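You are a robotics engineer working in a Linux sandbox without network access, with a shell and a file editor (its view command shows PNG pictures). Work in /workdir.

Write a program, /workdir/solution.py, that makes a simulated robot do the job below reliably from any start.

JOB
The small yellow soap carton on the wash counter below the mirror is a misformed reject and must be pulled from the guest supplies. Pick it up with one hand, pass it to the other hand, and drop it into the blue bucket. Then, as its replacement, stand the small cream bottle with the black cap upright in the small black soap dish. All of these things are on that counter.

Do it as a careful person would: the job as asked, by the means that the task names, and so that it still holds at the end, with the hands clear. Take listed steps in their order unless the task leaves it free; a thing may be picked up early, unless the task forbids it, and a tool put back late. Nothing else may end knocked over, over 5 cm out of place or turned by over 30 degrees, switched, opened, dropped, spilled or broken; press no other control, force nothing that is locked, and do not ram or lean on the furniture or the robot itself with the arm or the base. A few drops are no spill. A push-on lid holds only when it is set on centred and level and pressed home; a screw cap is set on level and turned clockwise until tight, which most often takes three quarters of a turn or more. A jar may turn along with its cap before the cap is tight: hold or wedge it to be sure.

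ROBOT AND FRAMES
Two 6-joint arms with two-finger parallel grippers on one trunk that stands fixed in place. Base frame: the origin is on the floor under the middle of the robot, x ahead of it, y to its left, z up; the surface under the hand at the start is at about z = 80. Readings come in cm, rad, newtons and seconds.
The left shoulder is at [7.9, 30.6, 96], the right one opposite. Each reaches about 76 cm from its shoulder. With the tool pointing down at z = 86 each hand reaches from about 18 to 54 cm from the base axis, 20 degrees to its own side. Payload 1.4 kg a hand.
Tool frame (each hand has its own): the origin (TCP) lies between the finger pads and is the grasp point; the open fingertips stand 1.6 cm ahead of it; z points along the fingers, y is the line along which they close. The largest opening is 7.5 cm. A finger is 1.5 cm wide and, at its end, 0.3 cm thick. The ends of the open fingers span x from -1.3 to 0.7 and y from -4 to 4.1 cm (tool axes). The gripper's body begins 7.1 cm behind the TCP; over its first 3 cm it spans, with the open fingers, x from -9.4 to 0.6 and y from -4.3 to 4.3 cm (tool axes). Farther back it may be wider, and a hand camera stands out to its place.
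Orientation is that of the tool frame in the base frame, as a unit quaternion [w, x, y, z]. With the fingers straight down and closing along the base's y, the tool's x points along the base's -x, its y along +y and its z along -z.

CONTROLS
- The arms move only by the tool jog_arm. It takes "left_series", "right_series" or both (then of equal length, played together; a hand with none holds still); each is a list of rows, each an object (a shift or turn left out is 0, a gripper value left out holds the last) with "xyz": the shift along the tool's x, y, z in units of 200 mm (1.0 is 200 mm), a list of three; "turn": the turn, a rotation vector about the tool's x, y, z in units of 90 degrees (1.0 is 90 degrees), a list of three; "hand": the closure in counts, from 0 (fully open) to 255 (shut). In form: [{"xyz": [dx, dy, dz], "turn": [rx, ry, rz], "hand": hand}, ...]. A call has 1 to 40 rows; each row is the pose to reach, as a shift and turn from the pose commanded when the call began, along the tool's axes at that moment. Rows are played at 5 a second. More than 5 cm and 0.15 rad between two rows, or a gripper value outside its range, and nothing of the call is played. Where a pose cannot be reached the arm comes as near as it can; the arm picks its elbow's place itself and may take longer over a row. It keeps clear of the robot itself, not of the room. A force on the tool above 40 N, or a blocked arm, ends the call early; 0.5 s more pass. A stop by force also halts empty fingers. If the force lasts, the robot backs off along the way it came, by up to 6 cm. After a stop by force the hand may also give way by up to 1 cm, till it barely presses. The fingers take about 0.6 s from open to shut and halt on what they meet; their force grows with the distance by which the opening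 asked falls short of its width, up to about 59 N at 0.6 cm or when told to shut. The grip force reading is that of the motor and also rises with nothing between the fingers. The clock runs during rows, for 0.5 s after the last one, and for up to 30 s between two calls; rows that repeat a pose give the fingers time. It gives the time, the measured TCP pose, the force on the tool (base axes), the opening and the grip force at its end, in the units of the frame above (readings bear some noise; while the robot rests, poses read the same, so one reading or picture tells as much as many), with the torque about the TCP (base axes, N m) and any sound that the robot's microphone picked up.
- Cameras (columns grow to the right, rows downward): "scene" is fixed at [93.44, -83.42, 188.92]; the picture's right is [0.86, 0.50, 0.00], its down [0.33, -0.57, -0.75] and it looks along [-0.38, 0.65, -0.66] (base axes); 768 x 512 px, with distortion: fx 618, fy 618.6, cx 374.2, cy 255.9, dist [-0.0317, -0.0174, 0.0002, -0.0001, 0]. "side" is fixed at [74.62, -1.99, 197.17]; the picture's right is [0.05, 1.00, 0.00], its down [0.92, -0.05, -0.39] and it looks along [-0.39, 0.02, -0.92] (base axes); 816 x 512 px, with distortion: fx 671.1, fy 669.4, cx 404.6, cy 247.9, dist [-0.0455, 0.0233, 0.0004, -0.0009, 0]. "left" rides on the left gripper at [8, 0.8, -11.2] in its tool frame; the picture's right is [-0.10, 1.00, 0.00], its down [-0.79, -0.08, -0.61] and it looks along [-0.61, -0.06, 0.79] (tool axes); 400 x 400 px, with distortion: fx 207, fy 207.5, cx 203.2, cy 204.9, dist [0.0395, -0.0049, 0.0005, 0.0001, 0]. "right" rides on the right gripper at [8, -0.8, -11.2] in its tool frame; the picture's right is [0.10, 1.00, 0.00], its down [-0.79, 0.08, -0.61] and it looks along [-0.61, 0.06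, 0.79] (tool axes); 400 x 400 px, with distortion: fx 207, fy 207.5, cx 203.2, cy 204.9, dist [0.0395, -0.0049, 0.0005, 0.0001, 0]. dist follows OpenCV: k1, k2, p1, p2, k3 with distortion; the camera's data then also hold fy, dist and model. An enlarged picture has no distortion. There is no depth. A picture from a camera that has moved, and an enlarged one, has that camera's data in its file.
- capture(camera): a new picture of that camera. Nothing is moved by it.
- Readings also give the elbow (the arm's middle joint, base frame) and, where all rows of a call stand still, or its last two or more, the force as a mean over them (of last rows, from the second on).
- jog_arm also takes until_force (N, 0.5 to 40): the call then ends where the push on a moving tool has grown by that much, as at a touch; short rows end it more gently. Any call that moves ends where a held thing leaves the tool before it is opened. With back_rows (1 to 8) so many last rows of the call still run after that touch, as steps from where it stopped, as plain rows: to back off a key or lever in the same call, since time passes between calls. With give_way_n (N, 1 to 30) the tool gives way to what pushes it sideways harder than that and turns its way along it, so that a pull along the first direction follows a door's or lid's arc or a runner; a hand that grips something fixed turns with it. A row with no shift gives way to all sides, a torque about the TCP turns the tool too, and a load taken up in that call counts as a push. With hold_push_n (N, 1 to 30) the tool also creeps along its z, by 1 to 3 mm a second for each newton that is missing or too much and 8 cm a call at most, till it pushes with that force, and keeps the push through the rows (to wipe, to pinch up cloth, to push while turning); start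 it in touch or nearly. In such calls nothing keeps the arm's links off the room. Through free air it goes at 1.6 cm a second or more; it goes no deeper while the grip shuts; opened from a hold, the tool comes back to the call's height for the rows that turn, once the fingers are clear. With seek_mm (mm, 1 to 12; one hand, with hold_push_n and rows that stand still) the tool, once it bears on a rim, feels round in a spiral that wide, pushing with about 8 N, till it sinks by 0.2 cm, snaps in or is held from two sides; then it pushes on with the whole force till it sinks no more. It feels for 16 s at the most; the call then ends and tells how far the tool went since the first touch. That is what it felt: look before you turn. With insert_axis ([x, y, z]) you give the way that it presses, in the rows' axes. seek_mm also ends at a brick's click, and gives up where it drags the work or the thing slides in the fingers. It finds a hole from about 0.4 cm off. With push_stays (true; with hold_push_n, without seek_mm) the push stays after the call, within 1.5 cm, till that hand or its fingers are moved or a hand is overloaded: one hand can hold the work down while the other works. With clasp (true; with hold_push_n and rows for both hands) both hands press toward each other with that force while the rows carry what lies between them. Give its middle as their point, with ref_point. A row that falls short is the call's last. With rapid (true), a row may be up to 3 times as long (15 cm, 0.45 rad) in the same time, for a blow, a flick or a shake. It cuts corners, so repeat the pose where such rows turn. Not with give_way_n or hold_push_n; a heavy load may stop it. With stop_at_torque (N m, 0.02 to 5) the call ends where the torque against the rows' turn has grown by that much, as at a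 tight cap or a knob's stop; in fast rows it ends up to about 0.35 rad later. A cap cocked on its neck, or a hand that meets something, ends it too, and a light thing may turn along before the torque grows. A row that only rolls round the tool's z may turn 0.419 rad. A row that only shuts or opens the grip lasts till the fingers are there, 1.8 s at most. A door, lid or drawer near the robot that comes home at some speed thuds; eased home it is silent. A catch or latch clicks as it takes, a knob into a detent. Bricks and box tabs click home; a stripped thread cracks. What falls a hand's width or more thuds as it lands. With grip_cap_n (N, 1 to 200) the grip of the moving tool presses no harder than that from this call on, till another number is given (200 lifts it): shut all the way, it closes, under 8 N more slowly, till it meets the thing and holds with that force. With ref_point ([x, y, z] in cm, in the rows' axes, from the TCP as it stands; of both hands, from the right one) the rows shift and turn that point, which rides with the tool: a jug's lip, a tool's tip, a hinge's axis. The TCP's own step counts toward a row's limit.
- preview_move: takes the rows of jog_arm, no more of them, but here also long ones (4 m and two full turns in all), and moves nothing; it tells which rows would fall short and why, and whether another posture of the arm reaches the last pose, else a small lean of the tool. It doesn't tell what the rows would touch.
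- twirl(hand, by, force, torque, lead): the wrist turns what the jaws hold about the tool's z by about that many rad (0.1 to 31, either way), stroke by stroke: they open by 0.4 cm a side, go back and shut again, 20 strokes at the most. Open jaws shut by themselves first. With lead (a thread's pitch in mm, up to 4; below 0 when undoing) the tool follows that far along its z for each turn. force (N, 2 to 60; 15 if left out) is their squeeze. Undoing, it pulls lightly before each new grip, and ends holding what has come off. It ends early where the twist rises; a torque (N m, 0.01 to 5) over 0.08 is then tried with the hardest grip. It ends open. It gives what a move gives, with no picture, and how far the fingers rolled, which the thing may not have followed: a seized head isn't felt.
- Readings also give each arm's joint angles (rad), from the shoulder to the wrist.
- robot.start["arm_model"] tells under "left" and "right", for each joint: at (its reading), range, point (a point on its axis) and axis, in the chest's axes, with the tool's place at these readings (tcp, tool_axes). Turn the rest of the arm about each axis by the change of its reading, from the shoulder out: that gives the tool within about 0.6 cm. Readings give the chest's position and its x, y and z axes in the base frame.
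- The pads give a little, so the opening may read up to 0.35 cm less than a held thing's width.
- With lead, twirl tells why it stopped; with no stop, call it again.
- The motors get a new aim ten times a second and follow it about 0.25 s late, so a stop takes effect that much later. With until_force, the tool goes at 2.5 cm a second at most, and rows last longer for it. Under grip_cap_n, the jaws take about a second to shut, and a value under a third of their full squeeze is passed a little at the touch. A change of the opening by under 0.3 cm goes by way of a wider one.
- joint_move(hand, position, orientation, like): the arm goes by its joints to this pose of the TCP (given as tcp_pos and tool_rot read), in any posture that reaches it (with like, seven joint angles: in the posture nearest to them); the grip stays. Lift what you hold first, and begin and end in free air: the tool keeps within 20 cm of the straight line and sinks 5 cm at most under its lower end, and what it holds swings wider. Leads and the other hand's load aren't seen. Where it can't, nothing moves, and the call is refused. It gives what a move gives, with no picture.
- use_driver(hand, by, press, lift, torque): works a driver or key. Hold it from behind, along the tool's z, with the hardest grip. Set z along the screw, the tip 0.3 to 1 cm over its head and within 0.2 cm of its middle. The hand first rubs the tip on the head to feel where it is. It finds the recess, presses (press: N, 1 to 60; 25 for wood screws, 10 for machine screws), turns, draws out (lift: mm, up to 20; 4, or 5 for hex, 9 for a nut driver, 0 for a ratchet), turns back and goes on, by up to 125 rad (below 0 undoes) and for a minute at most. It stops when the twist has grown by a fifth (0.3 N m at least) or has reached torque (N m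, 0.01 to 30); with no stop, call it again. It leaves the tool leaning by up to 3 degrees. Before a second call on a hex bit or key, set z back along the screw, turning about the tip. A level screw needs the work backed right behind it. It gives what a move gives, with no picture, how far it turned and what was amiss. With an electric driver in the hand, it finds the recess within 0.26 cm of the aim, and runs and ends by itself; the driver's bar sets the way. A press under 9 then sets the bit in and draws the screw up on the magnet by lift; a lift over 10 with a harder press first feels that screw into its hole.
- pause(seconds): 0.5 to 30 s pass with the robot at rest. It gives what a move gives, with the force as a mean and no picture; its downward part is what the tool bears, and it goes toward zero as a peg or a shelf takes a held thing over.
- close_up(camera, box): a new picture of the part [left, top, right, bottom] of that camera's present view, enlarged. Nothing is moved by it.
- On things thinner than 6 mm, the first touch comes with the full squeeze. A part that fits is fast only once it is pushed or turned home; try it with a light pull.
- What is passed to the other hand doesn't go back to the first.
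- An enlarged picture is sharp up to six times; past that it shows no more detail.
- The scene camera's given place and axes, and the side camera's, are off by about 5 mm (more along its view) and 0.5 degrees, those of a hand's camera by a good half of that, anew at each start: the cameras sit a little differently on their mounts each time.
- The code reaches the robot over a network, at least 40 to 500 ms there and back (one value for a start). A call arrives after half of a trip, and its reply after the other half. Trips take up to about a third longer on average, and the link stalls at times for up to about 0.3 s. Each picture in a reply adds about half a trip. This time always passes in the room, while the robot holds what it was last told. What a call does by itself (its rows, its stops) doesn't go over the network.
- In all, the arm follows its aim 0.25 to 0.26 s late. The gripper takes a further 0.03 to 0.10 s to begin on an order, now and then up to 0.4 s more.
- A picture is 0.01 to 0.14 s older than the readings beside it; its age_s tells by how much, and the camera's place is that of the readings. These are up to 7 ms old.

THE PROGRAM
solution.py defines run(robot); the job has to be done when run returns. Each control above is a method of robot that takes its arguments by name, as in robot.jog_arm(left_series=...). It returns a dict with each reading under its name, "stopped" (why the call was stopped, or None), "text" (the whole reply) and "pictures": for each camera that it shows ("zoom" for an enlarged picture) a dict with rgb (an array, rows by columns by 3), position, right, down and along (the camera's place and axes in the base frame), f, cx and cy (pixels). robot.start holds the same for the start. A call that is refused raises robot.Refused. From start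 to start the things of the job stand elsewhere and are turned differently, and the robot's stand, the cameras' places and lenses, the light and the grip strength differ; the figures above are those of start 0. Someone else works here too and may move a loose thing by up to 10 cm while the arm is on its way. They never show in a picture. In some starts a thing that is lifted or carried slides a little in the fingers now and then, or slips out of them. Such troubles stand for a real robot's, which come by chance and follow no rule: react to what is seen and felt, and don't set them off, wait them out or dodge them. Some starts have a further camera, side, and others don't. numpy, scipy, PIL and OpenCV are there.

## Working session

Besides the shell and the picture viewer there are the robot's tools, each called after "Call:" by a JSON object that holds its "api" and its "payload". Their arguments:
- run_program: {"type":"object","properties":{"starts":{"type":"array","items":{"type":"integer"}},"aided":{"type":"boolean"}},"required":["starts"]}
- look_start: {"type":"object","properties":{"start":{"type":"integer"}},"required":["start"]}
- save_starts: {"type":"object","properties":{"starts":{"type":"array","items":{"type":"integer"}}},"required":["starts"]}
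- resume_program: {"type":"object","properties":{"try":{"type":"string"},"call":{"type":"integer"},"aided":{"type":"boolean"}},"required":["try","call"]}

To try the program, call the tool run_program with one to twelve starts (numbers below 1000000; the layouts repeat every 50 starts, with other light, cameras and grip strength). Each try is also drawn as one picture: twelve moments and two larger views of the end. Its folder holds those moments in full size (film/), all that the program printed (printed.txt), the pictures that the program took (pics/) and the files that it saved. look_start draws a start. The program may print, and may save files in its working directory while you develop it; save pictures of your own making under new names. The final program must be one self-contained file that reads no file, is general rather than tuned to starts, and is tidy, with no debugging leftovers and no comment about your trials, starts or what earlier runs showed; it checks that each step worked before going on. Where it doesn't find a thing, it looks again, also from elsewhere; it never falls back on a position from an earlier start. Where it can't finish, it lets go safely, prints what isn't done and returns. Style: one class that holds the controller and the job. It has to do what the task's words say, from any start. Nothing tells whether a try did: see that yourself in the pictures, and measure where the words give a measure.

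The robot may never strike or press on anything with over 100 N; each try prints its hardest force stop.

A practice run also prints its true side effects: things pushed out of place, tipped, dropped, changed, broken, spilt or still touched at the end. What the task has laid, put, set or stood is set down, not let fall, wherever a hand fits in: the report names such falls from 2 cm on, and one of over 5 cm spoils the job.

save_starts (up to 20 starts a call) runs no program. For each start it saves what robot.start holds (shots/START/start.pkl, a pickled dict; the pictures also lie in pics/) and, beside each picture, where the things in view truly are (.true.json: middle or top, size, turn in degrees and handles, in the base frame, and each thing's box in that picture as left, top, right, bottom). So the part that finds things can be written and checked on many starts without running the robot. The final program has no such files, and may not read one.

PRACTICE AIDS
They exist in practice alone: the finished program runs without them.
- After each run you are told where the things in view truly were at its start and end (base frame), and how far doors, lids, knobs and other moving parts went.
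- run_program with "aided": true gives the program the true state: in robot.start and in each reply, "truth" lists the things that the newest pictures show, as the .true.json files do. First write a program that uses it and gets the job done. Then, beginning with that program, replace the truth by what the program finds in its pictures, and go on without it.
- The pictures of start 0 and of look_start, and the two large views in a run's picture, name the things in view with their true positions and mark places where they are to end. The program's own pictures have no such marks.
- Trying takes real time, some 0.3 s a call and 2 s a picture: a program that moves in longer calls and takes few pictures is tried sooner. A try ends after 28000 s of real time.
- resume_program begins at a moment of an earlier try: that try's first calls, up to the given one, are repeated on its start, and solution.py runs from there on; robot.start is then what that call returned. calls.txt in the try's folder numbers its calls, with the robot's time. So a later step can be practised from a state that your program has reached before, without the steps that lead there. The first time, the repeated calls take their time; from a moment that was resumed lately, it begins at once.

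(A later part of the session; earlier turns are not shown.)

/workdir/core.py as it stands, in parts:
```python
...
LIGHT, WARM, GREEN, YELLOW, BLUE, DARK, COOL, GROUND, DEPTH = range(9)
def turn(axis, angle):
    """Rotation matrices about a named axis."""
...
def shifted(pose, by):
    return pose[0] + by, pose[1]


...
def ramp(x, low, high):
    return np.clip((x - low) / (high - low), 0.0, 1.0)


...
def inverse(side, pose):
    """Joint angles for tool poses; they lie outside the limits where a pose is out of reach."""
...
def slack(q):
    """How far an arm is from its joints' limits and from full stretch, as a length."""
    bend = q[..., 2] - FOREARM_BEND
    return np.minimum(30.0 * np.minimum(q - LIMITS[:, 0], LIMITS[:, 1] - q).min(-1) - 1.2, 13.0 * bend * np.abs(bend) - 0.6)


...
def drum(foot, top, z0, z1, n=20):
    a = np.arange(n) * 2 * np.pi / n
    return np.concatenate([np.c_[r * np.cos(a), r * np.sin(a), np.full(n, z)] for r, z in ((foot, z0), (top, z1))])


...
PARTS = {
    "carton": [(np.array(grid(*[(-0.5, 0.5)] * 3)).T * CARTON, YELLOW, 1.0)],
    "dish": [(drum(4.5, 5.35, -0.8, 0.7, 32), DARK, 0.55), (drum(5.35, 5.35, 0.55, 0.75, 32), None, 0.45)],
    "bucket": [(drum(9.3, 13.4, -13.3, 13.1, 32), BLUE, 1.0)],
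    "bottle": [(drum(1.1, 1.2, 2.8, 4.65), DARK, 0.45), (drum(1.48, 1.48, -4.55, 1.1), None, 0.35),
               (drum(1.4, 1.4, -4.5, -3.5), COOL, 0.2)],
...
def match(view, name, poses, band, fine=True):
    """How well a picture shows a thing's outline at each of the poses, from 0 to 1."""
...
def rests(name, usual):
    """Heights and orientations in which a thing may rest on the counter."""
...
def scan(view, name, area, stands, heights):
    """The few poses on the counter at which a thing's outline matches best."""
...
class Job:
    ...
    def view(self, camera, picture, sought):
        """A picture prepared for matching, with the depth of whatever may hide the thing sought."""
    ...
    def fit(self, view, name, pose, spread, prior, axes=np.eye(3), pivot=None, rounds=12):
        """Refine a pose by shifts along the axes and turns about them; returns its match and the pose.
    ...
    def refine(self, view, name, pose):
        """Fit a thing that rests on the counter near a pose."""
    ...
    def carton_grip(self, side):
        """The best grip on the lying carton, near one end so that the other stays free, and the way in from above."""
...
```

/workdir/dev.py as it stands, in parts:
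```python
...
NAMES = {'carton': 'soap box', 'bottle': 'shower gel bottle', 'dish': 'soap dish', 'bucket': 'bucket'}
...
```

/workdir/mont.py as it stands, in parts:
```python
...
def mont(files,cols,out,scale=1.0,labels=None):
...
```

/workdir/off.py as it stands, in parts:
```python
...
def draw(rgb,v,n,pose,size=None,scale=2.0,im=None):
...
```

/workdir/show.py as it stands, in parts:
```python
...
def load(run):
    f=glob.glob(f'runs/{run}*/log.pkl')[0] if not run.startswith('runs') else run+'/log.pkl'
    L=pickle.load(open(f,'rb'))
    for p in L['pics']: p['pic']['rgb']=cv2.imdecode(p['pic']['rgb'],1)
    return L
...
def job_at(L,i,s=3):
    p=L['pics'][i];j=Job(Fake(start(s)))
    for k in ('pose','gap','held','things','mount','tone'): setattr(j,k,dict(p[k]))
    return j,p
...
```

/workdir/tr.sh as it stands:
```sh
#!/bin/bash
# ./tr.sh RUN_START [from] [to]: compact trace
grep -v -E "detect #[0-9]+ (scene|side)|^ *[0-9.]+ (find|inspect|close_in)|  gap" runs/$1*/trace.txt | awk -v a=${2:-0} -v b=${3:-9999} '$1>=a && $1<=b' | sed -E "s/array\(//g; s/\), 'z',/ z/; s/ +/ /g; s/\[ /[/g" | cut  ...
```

```bash
cd /workdir; ./tr.sh 009_start1 30 80 | head -40; echo; ./tr.sh 009_start2 115 200; for s in 1 2 4 5 6 7 8 9; do echo s$s; grep "grip \|reply s" runs/009_start$s/trace.txt | sed -E "s/ +/ /g; s/\[ /[/g" | cut -c1-120; done
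```

```text
 30.6 move right at [54.01 -4.25 82.92] off [0.1 0.09 0.5 ] 0.4 F [-1.9 -0.6 2.3]
 32.0 move right at [53.86 -4.37 82.5 ] off [-0.05 -0.03 0.08] 0.3 F [-1.5 -0.9 0.7]
 32.0 detect #14 right carton 0.91 [54.67 -4.05 81.41] err [0.17 0.45 0.61] swing [0.2 4.6 -0. ]
 33.8 move right at [53.83 -4.51 82.3 ] off [0.01 -0. 0.05] 0.2 F [-4.4 -3.1 3.2]
 33.8 detect #15 right carton 0.71 [54.64 -3.79 81.39] err [0.14 0.71 0.59] swing [1.4 1. -0. ]
 33.8 grasp right carton ([54.63, -3.76, 81.39] z [0.02, -0.03, 1. ])) 6.0
 38.9 move right at [53.52 -4.69 87.1 ] off [-0.3 -0.22 -1.2 ] 1.5 F [-0.1 -1.3 -2.6]
 38.9 fit #16 right carton 0.88 [54.23 -4.16 85.95] err [0.03 0.64 0.45] swing [-3.7 7. 0.5]
 38.9 grip [0.19 0.07 1.4 ] [-96. -94. 48.] true [0.72 -0.5 1.51] tilt 2
 38.9 hand_over
 38.9 travel right ([49.63, -21.32, 90.28] z [0.19, 0.78, -0.6 ]))
 43.9 reply stopped in row 8 (right hand): the held thing left the tool; the commanded pose is now the measured one None 7.5 3.61
 43.9 !! the carton slipped out of the right hand
 43.9 open right 7.5
 49.5 move right at [51.74 -12.9 95.92] off [-0.1 0. -0.57] 1.0 F [-0.5 -0.6 -2.9]
 49.5 pick right carton
 49.5 open right
 49.5 travel right ([52.49, -7.43, 88.31] z [0.53, 0.37, -0.77]))
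 55.4 detect #21 right carton 0.94 [53.88 -7.24 81.37] err [0.18 0.66 0.57] swing [2.8 1.3 0. ]
 55.4 detect #22 right carton 0.95 [53.87 -7.2 81.4 ] err [0.17 0.7 0.6 ] swing [2.3 1.4 -0. ]
 58.7 move right at [53.08 -7.29 85.36] off [0.08 0.14 0.08] 0.2 F [-0.8 1. 1.9]
 58.7 detect #23 right carton 0.87 [61.06 -3.56 81.32] err [0.26 0.24 0.52] swing [2.5 -0.5 0. ]
 58.7 !! the thing has moved
 58.7 open right 7.5
 61.2 move right at [52.77 -7.6 88.15] off [-0.23 -0.17 -0.7 ] 1.1 F [1.4 0. -2.8]
 61.2 pick right carton
 61.2 !! the right hand cannot get at the carton
 61.2 pick right carton
 61.2 !! the right hand cannot get at the carton
 61.2 pick right carton
 61.2 !! the right hand cannot get at the carton
 61.2 pick right carton
 61.2 !! the right hand cannot get at the carton
 61.2 travel right ([32., -32., 106.] z [0.41, 0.15, -0.9 ]))

 122.0 detect #31 right bottle 0.54 [58.11 1. 85.83] err [-0.39 1.4 1.33] swing [-0.7 -1.9 0. ]
 122.0 detect #32 right bottle 0.49 [58.06 0.8 85.96] err [-0.44 1.2 1.46] swing [-0.5 -1.9 0. ]
 128.3 move right at [56.8 -2.55 86.47] off [-0. 0.23 -0.01] 0.2 F [-5.6 -3.3 0.1]
 128.3 detect #33 right bottle 0.49 [57.89 0.29 85.8 ] err [-0.61 0.69 1.3 ] swing [-1. -1.3 0. ]
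 131.2 move right at [56.43 -3.4 85.95] off [-0.19 -0.1 -0.36] 0.8 F [2.9 1.8 -0.3]
 132.7 move right at [56.66 -3.28 86.01] off [0.04 0.02 -0.3 ] 0.1 F [3.4 1. -1.5]
 134.1 move right at [56.54 -3.41 86.19] off [-0.08 -0.11 -0.12] 0.4 F [5.7 1.9 -0.9]
 134.1 detect #34 right bottle 0.55 [58.19 0.45 85.89] err [-0.31 0.85 1.39] swing [-1. -1.3 0. ]
 137.0 move right at [57.13 -3.09 87.16] off [0.22 0.05 0.77] 1.2 F [-6. -2. -0.3]
 138.4 move right at [56.86 -3.07 86.35] off [-0.05 0.07 -0.04] 0.2 F [-0.1 -0.3 1.6]
 138.4 detect #35 right bottle 0.48 [58.1 0.77 85.87] err [-0.4 1.17 1.37] swing [-0.7 -2.3 0. ]
 142.5 move right at [58.02 0.48 85.16] off [-0.06 -0.09 -0.11] 0.4 F [-6.8 -2.9 0.6]
 142.5 detect #36 right bottle 0.43 [58.14 0.78 85.7 ] err [-0.36 1.18 1.2 ] swing [-1.1 -2. 0. ]
 142.5 grasp right bottle ([58.12, 0.79, 85.7 ] z [-0.03, 0.02, 1. ])) 3.1
 150.2 move right at [57.91 0.42 88.63] off [-0.19 -0.12 -0.6 ] 0.6 F [-5.7 -2.9 -3.6]
 150.2 fit #37 right bottle 0.10 [57.98 0.48 89.28] err [-0.22 0.98 4.58] swing [-0.8 1.2 0.8]
 150.2 fit #37 right bottle 0.35 [58.08 0.78 86.07] err [-0.12 1.28 1.37] swing [0.8 -0.6 -0.2]
 150.2 grip [1.47 0.03 2.14] [80. -115. -34.] true [3.31 -0.48 2.28] tilt 0
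 150.2 stand_bottle
 150.2 travel right ([61.44, -30.72, 90.7 ] z [0.45, 0.54, -0.71]))
 155.5 reply stopped in row 11 (right hand): the held thing left the tool; the commanded pose is now the measured one None 7.5 1.16
 155.5 !! the bottle slipped out of the right hand
 155.5 open right 7.5
 159.0 move right at [59.68 -7.97 92.47] off [-0.03 -0.02 -7.01] 0.0 F [2. 0.4 0.9]
s1
 38.9 grip [0.19 0.07 1.4 ] [-96. -94. 48.] true [0.72 -0.5 1.51] tilt 2
 43.9 reply stopped in row 8 (right hand): the held thing left the tool; the commanded pose is now the measured one None
s2
 39.4 grip [-0.29 -0.06 2.08] [1. -126. 0.] true [0.13 -1.38 2.94] tilt 2
 49.9 grip [-0.27 0.07 2.03] [2. -126. -0.] true [0.02 -0.39 2.04] tilt 26
 84.5 grip [1.63 -0.19 -0.19] [1. -126. 125.] true [2.07 -0.13 -1.54] tilt 26
 150.2 grip [1.47 0.03 2.14] [80. -115. -34.] true [3.31 -0.48 2.28] tilt 0
 155.5 reply stopped in row 11 (right hand): the held thing left the tool; the commanded pose is now the measured one No
s4
 38.6 grip [-0.78 -0.04 1.67] [1. -144. -1.] true [-0.05 0.01 1.31] tilt 1
 46.5 grip [-0.78 -0.17 1.81] [1. -144. -1.] true [-0.66 0.41 0.82] tilt 26
 105.5 grip [1.48 0.09 1.09] [11. 118. -125.] true [1.66 -0.62 -0.29] tilt 27
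 160.1 grip [-0.88 0.03 -0.09] [1. -140. 1.] true [-0.25 -0.21 0.06] tilt 1
 168.7 grip [-0.88 0.03 -0.09] [1. -140. 1.] true [-0.39 -0.05 -0.37] tilt 7
 173.7 grip [-0.88 0.03 -0.09] [1. -140. 1.] true [-0.44 -0.19 -0.29] tilt 0
 179.0 grip [-0.88 0.03 -0.09] [1. -140. 1.] true [-0.36 -0.18 -0.31] tilt 2
s5
 45.7 grip [-0.7 0.06 1.88] [1. -141. -1.] true [0.71 -0.1 2.45] tilt 1
 56.1 grip [-0.82 0.1 1.73] [-0. -143. -1.] true [0.45 -1.24 2.61] tilt 49
 90.3 grip [1.64 -0.12 0.74] [14. 119. -120.] true [1.67 -0.44 -0.13] tilt 47
 142.4 grip [-0.58 0.18 -0.24] [83. -107. -38.] true [1.81 -0.33 -0.45] tilt 2
 151.3 grip [-0.37 0.17 -0.4 ] [83. -107. -37.] true [0.52 0.33 -0.18] tilt 8
 158.5 grip [-0.37 0.17 -0.4 ] [83. -107. -37.] true [0.95 0.14 -0.15] tilt 7
s6
 36.6 grip [-0.45 -0.07 1.59] [2. -134. -3.] true [-0.6 0.04 1.97] tilt 2
 46.0 grip [-0.66 0.04 1.74] [3. -134. -2.] true [-0.71 0.12 2.25] tilt 14
 90.5 grip [1.36 0.03 0.62] [16. 116. -119.] true [0.89 2.28 1.47] tilt 14
 138.5 grip [-0.6 -0. -0.14] [77. -110. -36.] true [-0.26 -0.2 -0.04] tilt 1
 148.5 grip [-0.6 -0. -0.14] [77. -110. -36.] true [-0.45 0.19 0.04] tilt 3
 151.8 grip [-0.6 -0. -0.14] [77. -110. -36.] true [-0.45 0.14 0.09] tilt 2
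 154.7 grip [-0.6 -0. -0.14] [77. -110. -36.] true [-0.36 0.16 0.09] tilt 0
s7
 58.8 grip [0.33 -0.02 2.76] [-2. -122. 2.] true [2.55 -0.63 2.34] tilt 10
 68.6 grip [-0.07 -0.05 2.57] [-2. -132. 0.] true [0.99 0.03 2.68] tilt 18
 112.0 grip [1.61 -0.32 0.54] [33. 114. -101.] true [1.45 1.97 1.59] tilt 18
 182.5 grip [-0.65 -0.04 -0.66] [-12. -135. 5.] true [0.07 -1.04 1.73] tilt 1
 191.4 grip [-0.65 -0.04 -0.66] [-12. -135. 5.] true [0.45 -0.16 1.56] tilt 1
 195.5 grip [-0.65 -0.04 -0.66] [-12. -135. 5.] true [0.42 -0.3 1.74] tilt 2
s8
 35.8 grip [-1.07 0.05 1.78] [-1. -147. -2.] true [-0.6 -0.03 1.82] tilt 1
 45.2 grip [-1.18 -0.11 2. ] [-0. -145. -3.] true [-1.17 0.04 1.32] tilt 25
 90.3 grip [0.1 -0.07 2.49] [55. 89. -92.] true [0.12 0.04 1.43] tilt 28
 137.5 grip [-0.73 0.04 -0.22] [18. -133. -8.] true [0.2 -0.1 -0.01] tilt 2
 146.7 grip [-0.8 0. -0.08] [18. -131. -8.] true [-0.21 -0.01 -0.39] tilt 3
 150.5 grip [-0.8 0. -0.12] [18. -131. -9.] true [-0.25 0.03 -0.42] tilt 2
s9
 32.8 grip [-1.1 0.08 1.68] [1. -149. -0.] true [-1.12 -0.3 1.55] tilt 1
 39.4 grip [-1.1 0.1 1.66] [3. -148. -0.] true [-1.3 -0.13 1.55] tilt 22
 68.0 grip [0.07 -0.01 0.85] [42. 101. -102.] true [-0.13 0.73 1.14] tilt 21
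 125.9 grip [-0.68 -0.03 -0.81] [10. -118. -6.] true [-0.82 0.18 -0.92] tilt 2
 133.9 grip [-0.75 -0.03 -0.64] [10. -120. -5.] true [-1.23 0.22 -1. ] tilt 5
 138.2 grip [-0.66 -0.01 -0.84] [9. -119. -5.] true [-1.18 0.27 -0.97] tilt 1
```

```bash
cd /workdir; python - <<'E'
from show import *
L=load('009_start2')
p=L['pics'][-1];print(p['t'],p['pose']['right'],inverse('right',p['pose']['right']))
R=p['pose']['right'][1]
for z in (88,92.5,96,99.5): 
    q=inverse('right',(np.array([59.68,-7.97,z]),R));print(z,q,slack(q))
L=load('009_start1')
j,p=job_at(L,len(L['pics'])-1,1)
print(j.things['carton'],j.things['bottle'][0])
t,w,m=j.carton_grip('right');print(m.reshape(4,-1))
q=inverse('right',t);print(slack(q).reshape(4,-1));print(slack(inverse('right',shifted(t,w))).reshape(4,-1))
E
./tr.sh 009_start7 150 205; python show.py 009_start7 34-55 hand crop
```

```text
150.2 (array([57.91,  0.42, 88.63]), array([[-0.23, -0.94,  0.26],
       [-0.68,  0.35,  0.65],
       [-0.7 , -0.03, -0.71]])) [ 0.44  0.99  0.86  0.67 -0.5  -0.63]
88 [ 0.27  0.94  0.96  0.7  -0.59 -0.78] 6.073859839250745
92.5 [ 0.27  0.94  0.78  0.88 -0.59 -0.78] 3.1552259428513416
96 [ 0.27  1.01  0.52  1.08 -0.59 -0.78] 0.40427656878944596
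99.5 [ 0.27  1.08 -0.17  1.69 -0.59 -0.78] -5.871069415202718
(array([61.06, -3.56, 81.32]), array([[-0.53, -0.85,  0.  ],
       [ 0.85, -0.53,  0.  ],
       [ 0.  ,  0.  ,  1.  ]])) [64.6  -9.05 84.65]
[[-42.62 -42.16 -41.82 -41.61 -41.55 -41.68 -42.24 -43.05 -44.16 -45.67]
 [-44.26 -45.28 -46.45 -47.76 -49.24 -50.94 -53.1  -55.53 -58.3  -61.46]
 [-38.27 -31.03 -23.01 -13.74  -3.51  -2.15  -2.23  -1.94  -1.61  -1.45]
 [-49.98 -56.39 -62.38 -68.   -73.3  -78.33 -83.32 -88.05 -92.53 -96.78]]
[[-35.51 -35.12 -34.9  -34.85 -34.99 -35.34 -35.93 -36.81 -38.04 -39.7 ]
 [-37.21 -38.42 -39.81 -41.39 -43.16 -45.16 -47.42 -49.98 -52.89 -56.23]
 [-30.32 -22.58 -13.77  -3.8    0.62   4.96   9.25  13.43  17.43  21.19]
 [-42.19 -49.19 -55.69 -61.79 -67.54 -72.98 -78.14 -83.02 -87.66 -92.06]]
[[-41.98 -41.65 -41.44 -41.37 -41.43 -41.67 -42.1  -42.77 -43.75 -45.13]
 [-43.62 -44.78 -46.07 -47.51 -49.12 -50.93 -52.96 -55.26 -57.89 -60.92]
 [-36.83 -29.72 -21.84 -12.7   -2.59   1.81   6.2   10.55  14.82  18.92]
 [-48.54 -55.09 -61.2  -66.96 -72.38 -77.51 -82.37 -86.97 -91.32 -95.44]]
 155.0 move right at [56.25 -6.27 86.79] off [-0.06 -0.01 -0.13] 0.4 F [-5.8 -2.9 -0.1]
 155.0 detect #41 right bottle 0.53 [61.2 -7.47 86.17] err [-0.1 1.13 1.67] swing [1.5 -1.9 0. ]
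 157.5 move right at [57.5 -6.9 86.76] off [0. -0.12 -0.07] 0.2 F [-4.2 -2.1 0.3]
 157.5 detect #42 right bottle 0.44 [60.26 -7.43 86.24] err [-1.04 1.17 1.74] swing [1.7 0.1 0. ]
 161.1 move right at [56.39 -6.6 86.32] off [-0.13 0.14 -0.43] 0.4 F [1.5 0.2 -1.8]
 162.9 move right at [56.48 -6.88 86.75] off [-0.04 -0.14 -0. ] 0.6 F [-6. -2.8 -3.6]
 162.9 detect #43 right bottle 0.50 [61.28 -7.46 86.25] err [-0.02 1.14 1.75] swing [1. -2.4 0. ]
 167.0 move right at [61.49 -7.13 86.56] off [0.37 0.28 0.73] 1.4 F [-7.3 -3.3 -0.4]
 168.6 move right at [60.84 -7.61 85.48] off [-0.28 -0.2 -0.35] 0.7 F [1.1 1.7 2.4]
 170.2 move right at [61.35 -7.28 85.97] off [0.23 0.13 0.14] 0.4 F [-4.2 -1.5 0.9]
 170.2 detect #44 right bottle 0.41 [60.5 -7.58 86.62] err [-0.8 1.02 2.12] swing [1.9 -0.8 0. ]
 173.4 move right at [60.07 -7.66 85.35] off [-0.23 -0.11 -0.65] 0.9 F [1.3 -0.2 -0.4]
 175.0 move right at [60.34 -7.61 85.78] off [0.04 -0.06 -0.22] 0.3 F [-1. 0.6 -2.2]
 175.0 detect #45 right bottle 0.42 [60.54 -7.62 86.74] err [-0.76 0.98 2.24] swing [1.7 -0.4 0. ]
 175.0 grasp right bottle ([60.53, -7.65, 86.74] z [-0.01, -0.03, 1. ])) 3.1
 182.5 move right at [60.07 -7.73 89.76] off [-0.34 -0.09 -0.11] 0.7 F [-1.2 -1.1 -2.3]
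 182.5 fit #46 right bottle 0.30 [60.09 -7.8 90.68] err [-0.91 1.1 2.28] swing [0.3 1.2 0.1]
 182.5 fit #46 right bottle 0.30 [60.07 -7.8 90.68] err [-0.93 1.1 2.28] swing [0.4 1. 0.2]
 182.5 grip [-0.65 -0.04 -0.66] [-12. -135. 5.] true [0.07 -1.04 1.73] tilt 1
 182.5 stand_bottle
 182.5 travel right ([48.43, -26.36, 87.22] z [0.69, -0.12, -0.72]))
 191.4 detect #49 right dish 0.75 [48.01 -26.13 82.48] err [0.01 0.07 1.68] swing [-0.4 -1.8 0. ]
 191.4 fit #50 right bottle 0.22 [48.64 -26.26 88.14] err [-0.66 0.24 2.34] swing [0.1 0.7 -0. ]
 191.4 fit #50 right bottle 0.23 [48.66 -26.27 88.14] err [-0.64 0.23 2.34] swing [0.2 0.7 0. ]
 191.4 grip [-0.65 -0.04 -0.66] [-12. -135. 5.] true [0.45 -0.16 1.56] tilt 1
 191.4 detect #51 right dish 0.75 [48. -26.1 82.5] err [-0. 0.1 1.7] swing [-0.5 -1.8 0. ]
 195.5 move right at [48.01 -25.94 87.21] off [-0.03 0.14 -0.04] 0.3 F [0.4 0. -2. ]
 195.5 fit #52 right bottle 0.22 [47.96 -25.91 87.99] err [-0.94 0.49 2.29] swing [-0.2 -0.7 -0. ]
 195.5 fit #52 right bottle 0.22 [47.93 -25.91 87.99] err [-0.97 0.49 2.29] swing [-0.2 -0.6 -0.1]
 195.5 grip [-0.65 -0.04 -0.66] [-12. -135. 5.] true [0.42 -0.3 1.74] tilt 2
 195.5 detect #53 right dish 0.70 [47.98 -25.84 82.6 ] err [-0.02 0.36 1.8 ] swing [-0.3 -1.5 0. ]
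 199.0 move right at [48.49 -25.73 86.38] off [0.48 0.08 0.86] 1.5 F [-2.3 -0.7 3.8]
 199.0 open right
 204.0 move right at [40.58 -24.48 88.49] off [0.05 -0.1 0.06] 0.4 F [3.1 1. -1.1]
 204.0 detect #54 right bottle 0.37 [48.28 -25.23 87.35] err [-1.42 1.07 2.35] swing [0.2 -0.4 0. ]
 204.0 detect #55 right dish 0.70 [47.68 -25.28 82.63] err [-0.32 0.92 1.83] swing [-0. -3.5 0. ]
 204.0 travel right ([32., -32., 106.] z [0.41, 0.15, -0.9 ]))
```

View /workdir/v/m1.png

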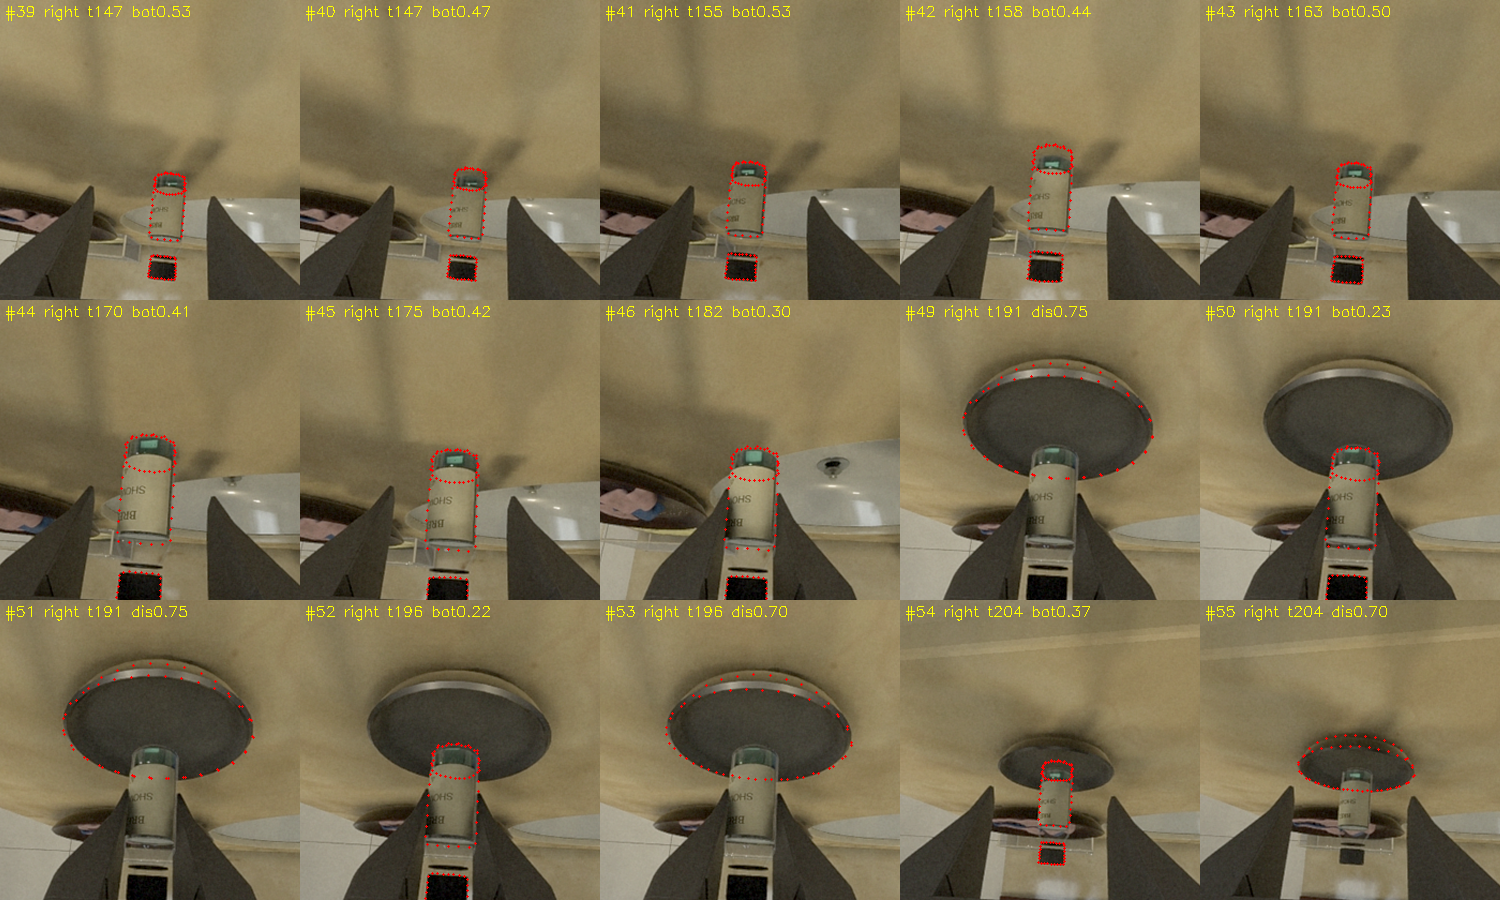

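```bash
cd /workdir; cat > cal_b.py <<'E'
from show import *
runs=['008_start0','008_start3','008_start12']+[f'009_start{s}' for s in (2,4,5,6,7,8,9)]
def gather():
    D=[]
    for run in runs:
        L=load(run);last=-9
        for i,p in enumerate(L['pics']):
            fs=[f for f in L['fits'] if f['index']==i and f['name']=='bottle']
            T=[t for t in p['truth'] or [] if t['name']==NAMES['bottle'] and 'centre' in t]
            if p['cam']=='right' and fs and T and T[0]['tilt']<10 and p['t']>last:
                f=max(fs,key=lambda f:f['score']);last=p['t']
                if np.linalg.norm(f['pose'][0]-T[0]['centre'])>4: continue
                j,_=job_at(L,i);v=j.view('right',p['pic'],'bottle')
                D.append(dict(run=run,i=i,j=j,v=v,pose=f['pose'],T=T[0],rgb=p['pic']['rgb'],held='right' in p['held']))
    return D
def parts(m):
    return [(drum(m['cr'],m['cr'],m['c0'],m['c1'],32),None,0.45),(drum(m['lr'],m['lr'],m['l0'],m['l1'],32),None,0.3),(drum(m['fr'],m['lr'],m['f0'],m['l1'],32),None,0.25)]
if __name__=='__main__':
    D=gather();print(len(D))
    m=dict(cr=1.17,c0=3.2,c1=4.7,lr=1.55,l0=-3.55,l1=1.0,fr=1.45,f0=-4.5)
    D=[d for d in D if np.linalg.norm(d['pose'][0]-d['v']['position'])<19];print(len(D))
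    for it in range(4):
        for d in D:
            d['v']['parts']=parts(m);R=d['j'].pose['right'][1]
            ax=turn('z',np.arctan2(R[1,1],R[0,1]))
            d['s'],d['pose'],_=d['j'].fit(d['v'],'bottle',d['pose'],[.5,.2,.3,.02,.03,0],[2,2,2,.03,.04,1],ax)
        for k in m:
            if k=='lr': continue
            ds=np.arange(-.3,.31,.03);sc=[]
            for dd in ds:
                P=parts(dict(m,**{k:m[k]+dd}))
                sc.append(np.mean([match(dict(d['v'],parts=P),'bottle',(d['pose'][0][None],d['pose'][1][None]),0.08)[0] for d in D]))
            m[k]=round(float(m[k]+ds[np.argmax(sc)]),2)
        e=np.array([(d['pose'][0]-d['T']['centre'])@turn('z',np.arctan2(d['j'].pose['right'][1][1,1],d['j'].pose['right'][1][0,1])) for d in D])
        print(m,np.mean([d['s'] for d in D]).round(2),'err',e.mean(0),e.std(0))
    ims=[draw(d['rgb'],d['v'],'bottle',d['pose'],200,1.9) for d in D[::4][:8]];mont(ims,4,'v/m1.png',1,['%.2f'%d['s'] for d in D[::4][:8]])
E
time python cal_b.py
```

```text
79
59
{'cr': 1.17, 'c0': 3.2, 'c1': 4.64, 'lr': 1.55, 'l0': -3.52, 'l1': 1.03, 'fr': 1.51, 'f0': -4.53} 0.67 err [ 0.29 -0.59  0.61] [0.38 0.57 0.78]
{'cr': 1.17, 'c0': 3.2, 'c1': 4.61, 'lr': 1.55, 'l0': -3.52, 'l1': 1.03, 'fr': 1.51, 'f0': -4.53} 0.7 err [ 0.29 -0.62  0.61] [0.38 0.6  0.78]
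{'cr': 1.17, 'c0': 3.2, 'c1': 4.58, 'lr': 1.55, 'l0': -3.52, 'l1': 1.03, 'fr': 1.51, 'f0': -4.53} 0.7 err [ 0.28 -0.61  0.62] [0.38 0.6  0.78]
{'cr': 1.17, 'c0': 3.2, 'c1': 4.55, 'lr': 1.55, 'l0': -3.49, 'l1': 1.03, 'fr': 1.51, 'f0': -4.53} 0.71 err [ 0.28 -0.58  0.63] [0.38 0.59 0.78]
real	2m11.500s
user	2m10.408s
sys	0m1.123s
```

View /workdir/v/m1.png

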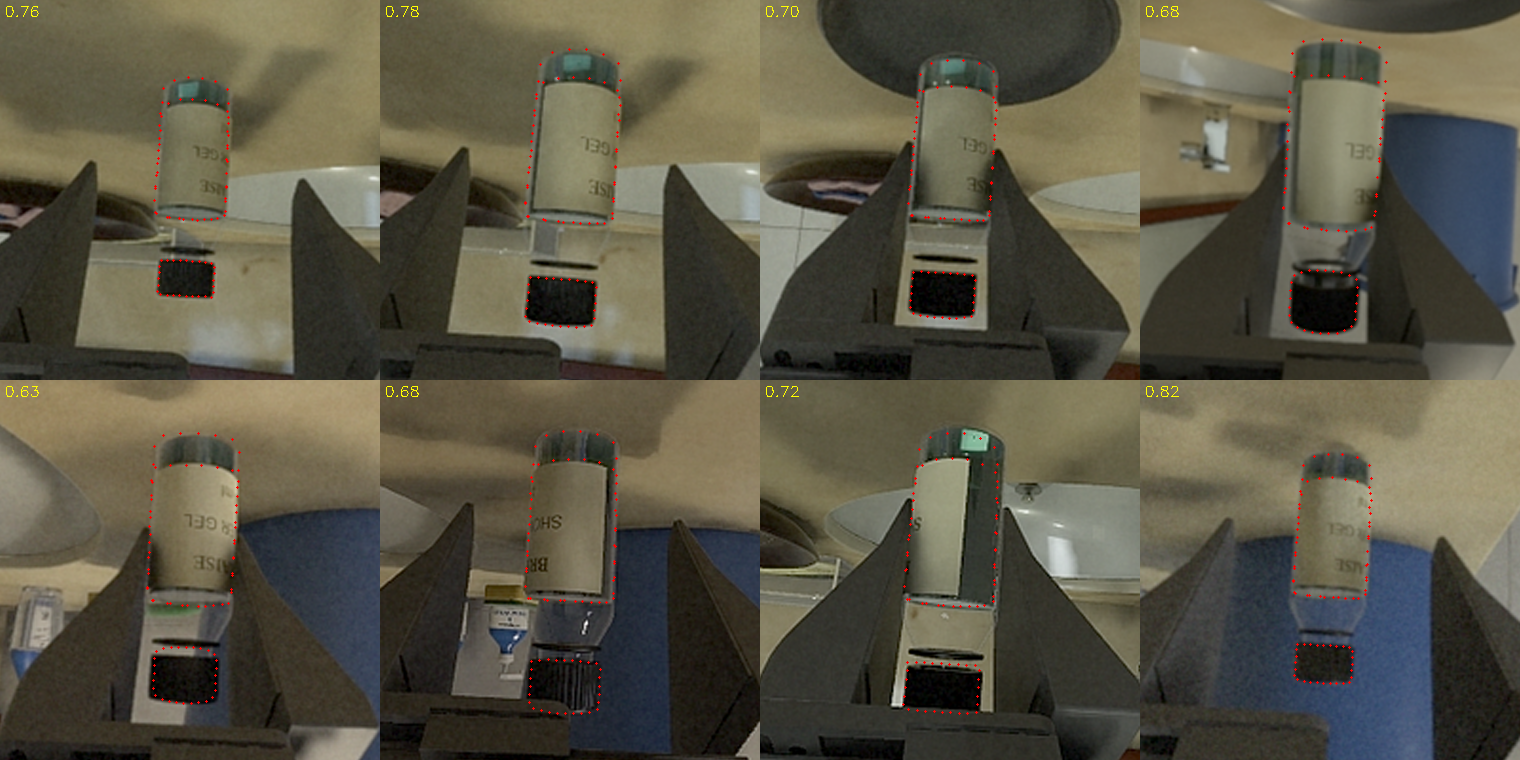

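```bash
cd /workdir; cat > ben_b.py <<'E'
from cal_b import *
import os
from multiprocessing import Pool
cap=drum(1.17,1.17,3.2,4.62,24);label=drum(1.55,1.55,-3.52,1.03,24);body=drum(1.5,1.55,-4.55,1.03,24);foot=drum(1.35,1.35,-4.4,-3.55,16)
BL=GROUND
V={'old':PARTS['bottle'],
 'edges':[(cap,DARK,0.0),(cap,None,.45),(label,None,.3),(body,None,.25)],
 'mix':[(cap,DARK,.25),(cap,None,.2),(label,None,.25),(body,None,.15),(foot,COOL,.15)],
 'dark':[(cap,DARK,.4),(label,None,.25),(body,None,.2),(foot,COOL,.15)],
 'black':[(cap,BL,.45),(label,None,.25),(body,None,.15),(foot,COOL,.15)],
 'black2':[(cap,BL,.5),(label,None,.3),(body,None,.2)],
}
D=gather()
def one(a):
    name,k=a;d=D[k];j=d['j'];v=dict(d['v'],parts=V[name]);rng=np.random.default_rng(k)
    if 'black' in name:
        P=v['planes'].copy();P[...,BL]=ramp(-P[...,LIGHT]-0.3*np.minimum(P[...,WARM],0)*0,0.45,1.35)*ramp(P[...,WARM],-0.75,-0.5);v['planes']=P
    R=j.pose['right'][1];ax=turn('z',np.arctan2(R[1,1],R[0,1]))
    if d['held']:
        rs=[j.fit(v,'bottle',(d['pose'][0]+ax@(rng.normal(size=3)*[.3,.1,.6]),d['pose'][1]),[.9,.15,.9,.03,.2,.03],[1.2,.2,1.2,.03,.3,.03],R) for _ in range(3)]
        fs=0
    else:
        rs=[j.refine(v,'bottle',(d['pose'][0]+ax@(rng.normal(size=3)*[.6,.3,.3]),np.eye(3))) for _ in range(3)]
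        c=[j.refine(v,'bottle',p) for p in scan(dict(v,planes=d['v']['planes'],parts=V['dark']),'bottle',d['pose'][0][:2]+np.array([[-13.],[13]]),rests('bottle',True),(-.8,0,.8))]
        fs=max([f[0] for f in c if np.linalg.norm(f[2][0]-d['pose'][0])>3]+[0])
    P=np.array([r[1][0]@ax for r in rs]);tl=np.degrees([np.arcsin((r[1][1][:,2]@ax)[0]) for r in rs])
    return np.mean([r[0] for r in rs]),P.std(0)[0],P.std(0)[2],fs,tl.mean(),tl.std(),((P.mean(0))-np.array(d['T']['centre'])@ax)[0]
if __name__=='__main__':
    H=np.array([d['held'] for d in D])
    for name in sys.argv[1:]:
        with Pool(2) as pool: r=np.array(pool.map(one,[(name,k) for k in range(len(D))]))
        a,b=r[~H],r[H]
        print(name,'free: score',np.percentile(a[:,0],[0,10,50]),'sd x',np.percentile(a[:,1],[50,90,100]),'z',a[:,2].max().round(2),'false',np.percentile(a[:,3],[50,90,100]),'errx %.2f %.2f'%(a[:,6].mean(),a[:,6].std()))
        print('   held: score',np.percentile(b[:,0],[0,10,50]),'sd x',np.percentile(b[:,1],[50,90,100]),'z',b[:,2].max().round(2),'tilt',np.percentile(b[:,4],[0,10,50,90,100]),'sd',np.percentile(b[:,5],[50,100]))
E
export OMP_NUM_THREADS=1 OPENBLAS_NUM_THREADS=1; time timeout 570 python ben_b.py old edges dark black black2
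```

```text
old free: score [0.32 0.42 0.51] sd x [0.   0.01 0.06] z 0.24 false [0.22 0.36 0.5 ] errx 0.35 0.44
   held: score [0.15 0.18 0.3 ] sd x [0.01 0.06 0.14] z 0.23 tilt [-4.13 -3.04  0.41  5.97  7.3 ] sd [0.11 0.94]
edges free: score [0.59 0.64 0.75] sd x [0.   0.01 1.28] z 0.12 false [0.43 0.53 0.61] errx 0.37 0.45
   held: score [0.51 0.57 0.67] sd x [0.02 0.06 0.09] z 0.22 tilt [-3.43 -2.43  0.49  5.88  7.23] sd [0.12 1.11]
dark free: score [0.41 0.43 0.53] sd x [0.   0.01 0.04] z 0.23 false [0.23 0.36 0.42] errx 0.36 0.44
   held: score [0.2  0.23 0.33] sd x [0.01 0.07 0.16] z 0.2 tilt [-4.4  -2.77  0.3   5.34  7.47] sd [0.12 0.91]
black free: score [0.33 0.48 0.62] sd x [0.   0.01 0.05] z 0.04 false [0.2  0.31 0.36] errx 0.39 0.44
   held: score [0.32 0.33 0.48] sd x [0.01 0.05 0.1 ] z 0.23 tilt [-3.91 -2.67  0.67  5.92  7.14] sd [0.16 1.18]
black2 free: score [0.36 0.52 0.69] sd x [0.   0.   0.04] z 0.05 false [0.2  0.37 0.45] errx 0.40 0.44
   held: score [0.39 0.44 0.5 ] sd x [0.01 0.05 0.16] z 0.24 tilt [-3.49 -2.68  0.55  5.88  7.36] sd [0.14 1.1 ]
real	5m17.998s
user	9m33.046s
sys	0m3.835s
```

```bash
cd /workdir; sed -i "s/ax=turn('z',np.arctan2(R\[1,1\],R\[0,1\]))/ax=turn('z',np.arctan2(R[1,1],R[0,1])-np.pi\/2)/" ben_b.py; export OMP_NUM_THREADS=1 OPENBLAS_NUM_THREADS=1; time timeout 570 python ben_b.py old black black2
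```

```text
old free: score [0.32 0.4  0.51] sd x [0.01 0.11 0.77] z 0.27 false [0.22 0.36 0.5 ] errx 0.08 0.87
   held: score [0.15 0.18 0.3 ] sd x [0.02 0.09 0.3 ] z 0.23 tilt [-7.14 -6.34  1.33  7.56 16.48] sd [0.21 3.81]
black free: score [0.33 0.48 0.62] sd x [0.01 0.16 0.53] z 0.05 false [0.2  0.31 0.36] errx 0.63 0.60
   held: score [0.32 0.35 0.48] sd x [0.01 0.2  0.44] z 0.15 tilt [-8.74 -6.88  1.98 10.52 11.27] sd [0.09 8.65]
black2 free: score [0.36 0.52 0.69] sd x [0.01 0.03 1.07] z 0.05 false [0.2  0.37 0.45] errx 0.85 0.52
   held: score [0.39 0.45 0.49] sd x [0.01 0.13 0.46] z 0.13 tilt [-8.89 -7.59 -0.25  9.79 11.16] sd [0.11 4.19]
real	2m50.881s
user	5m11.244s
sys	0m2.527s
```

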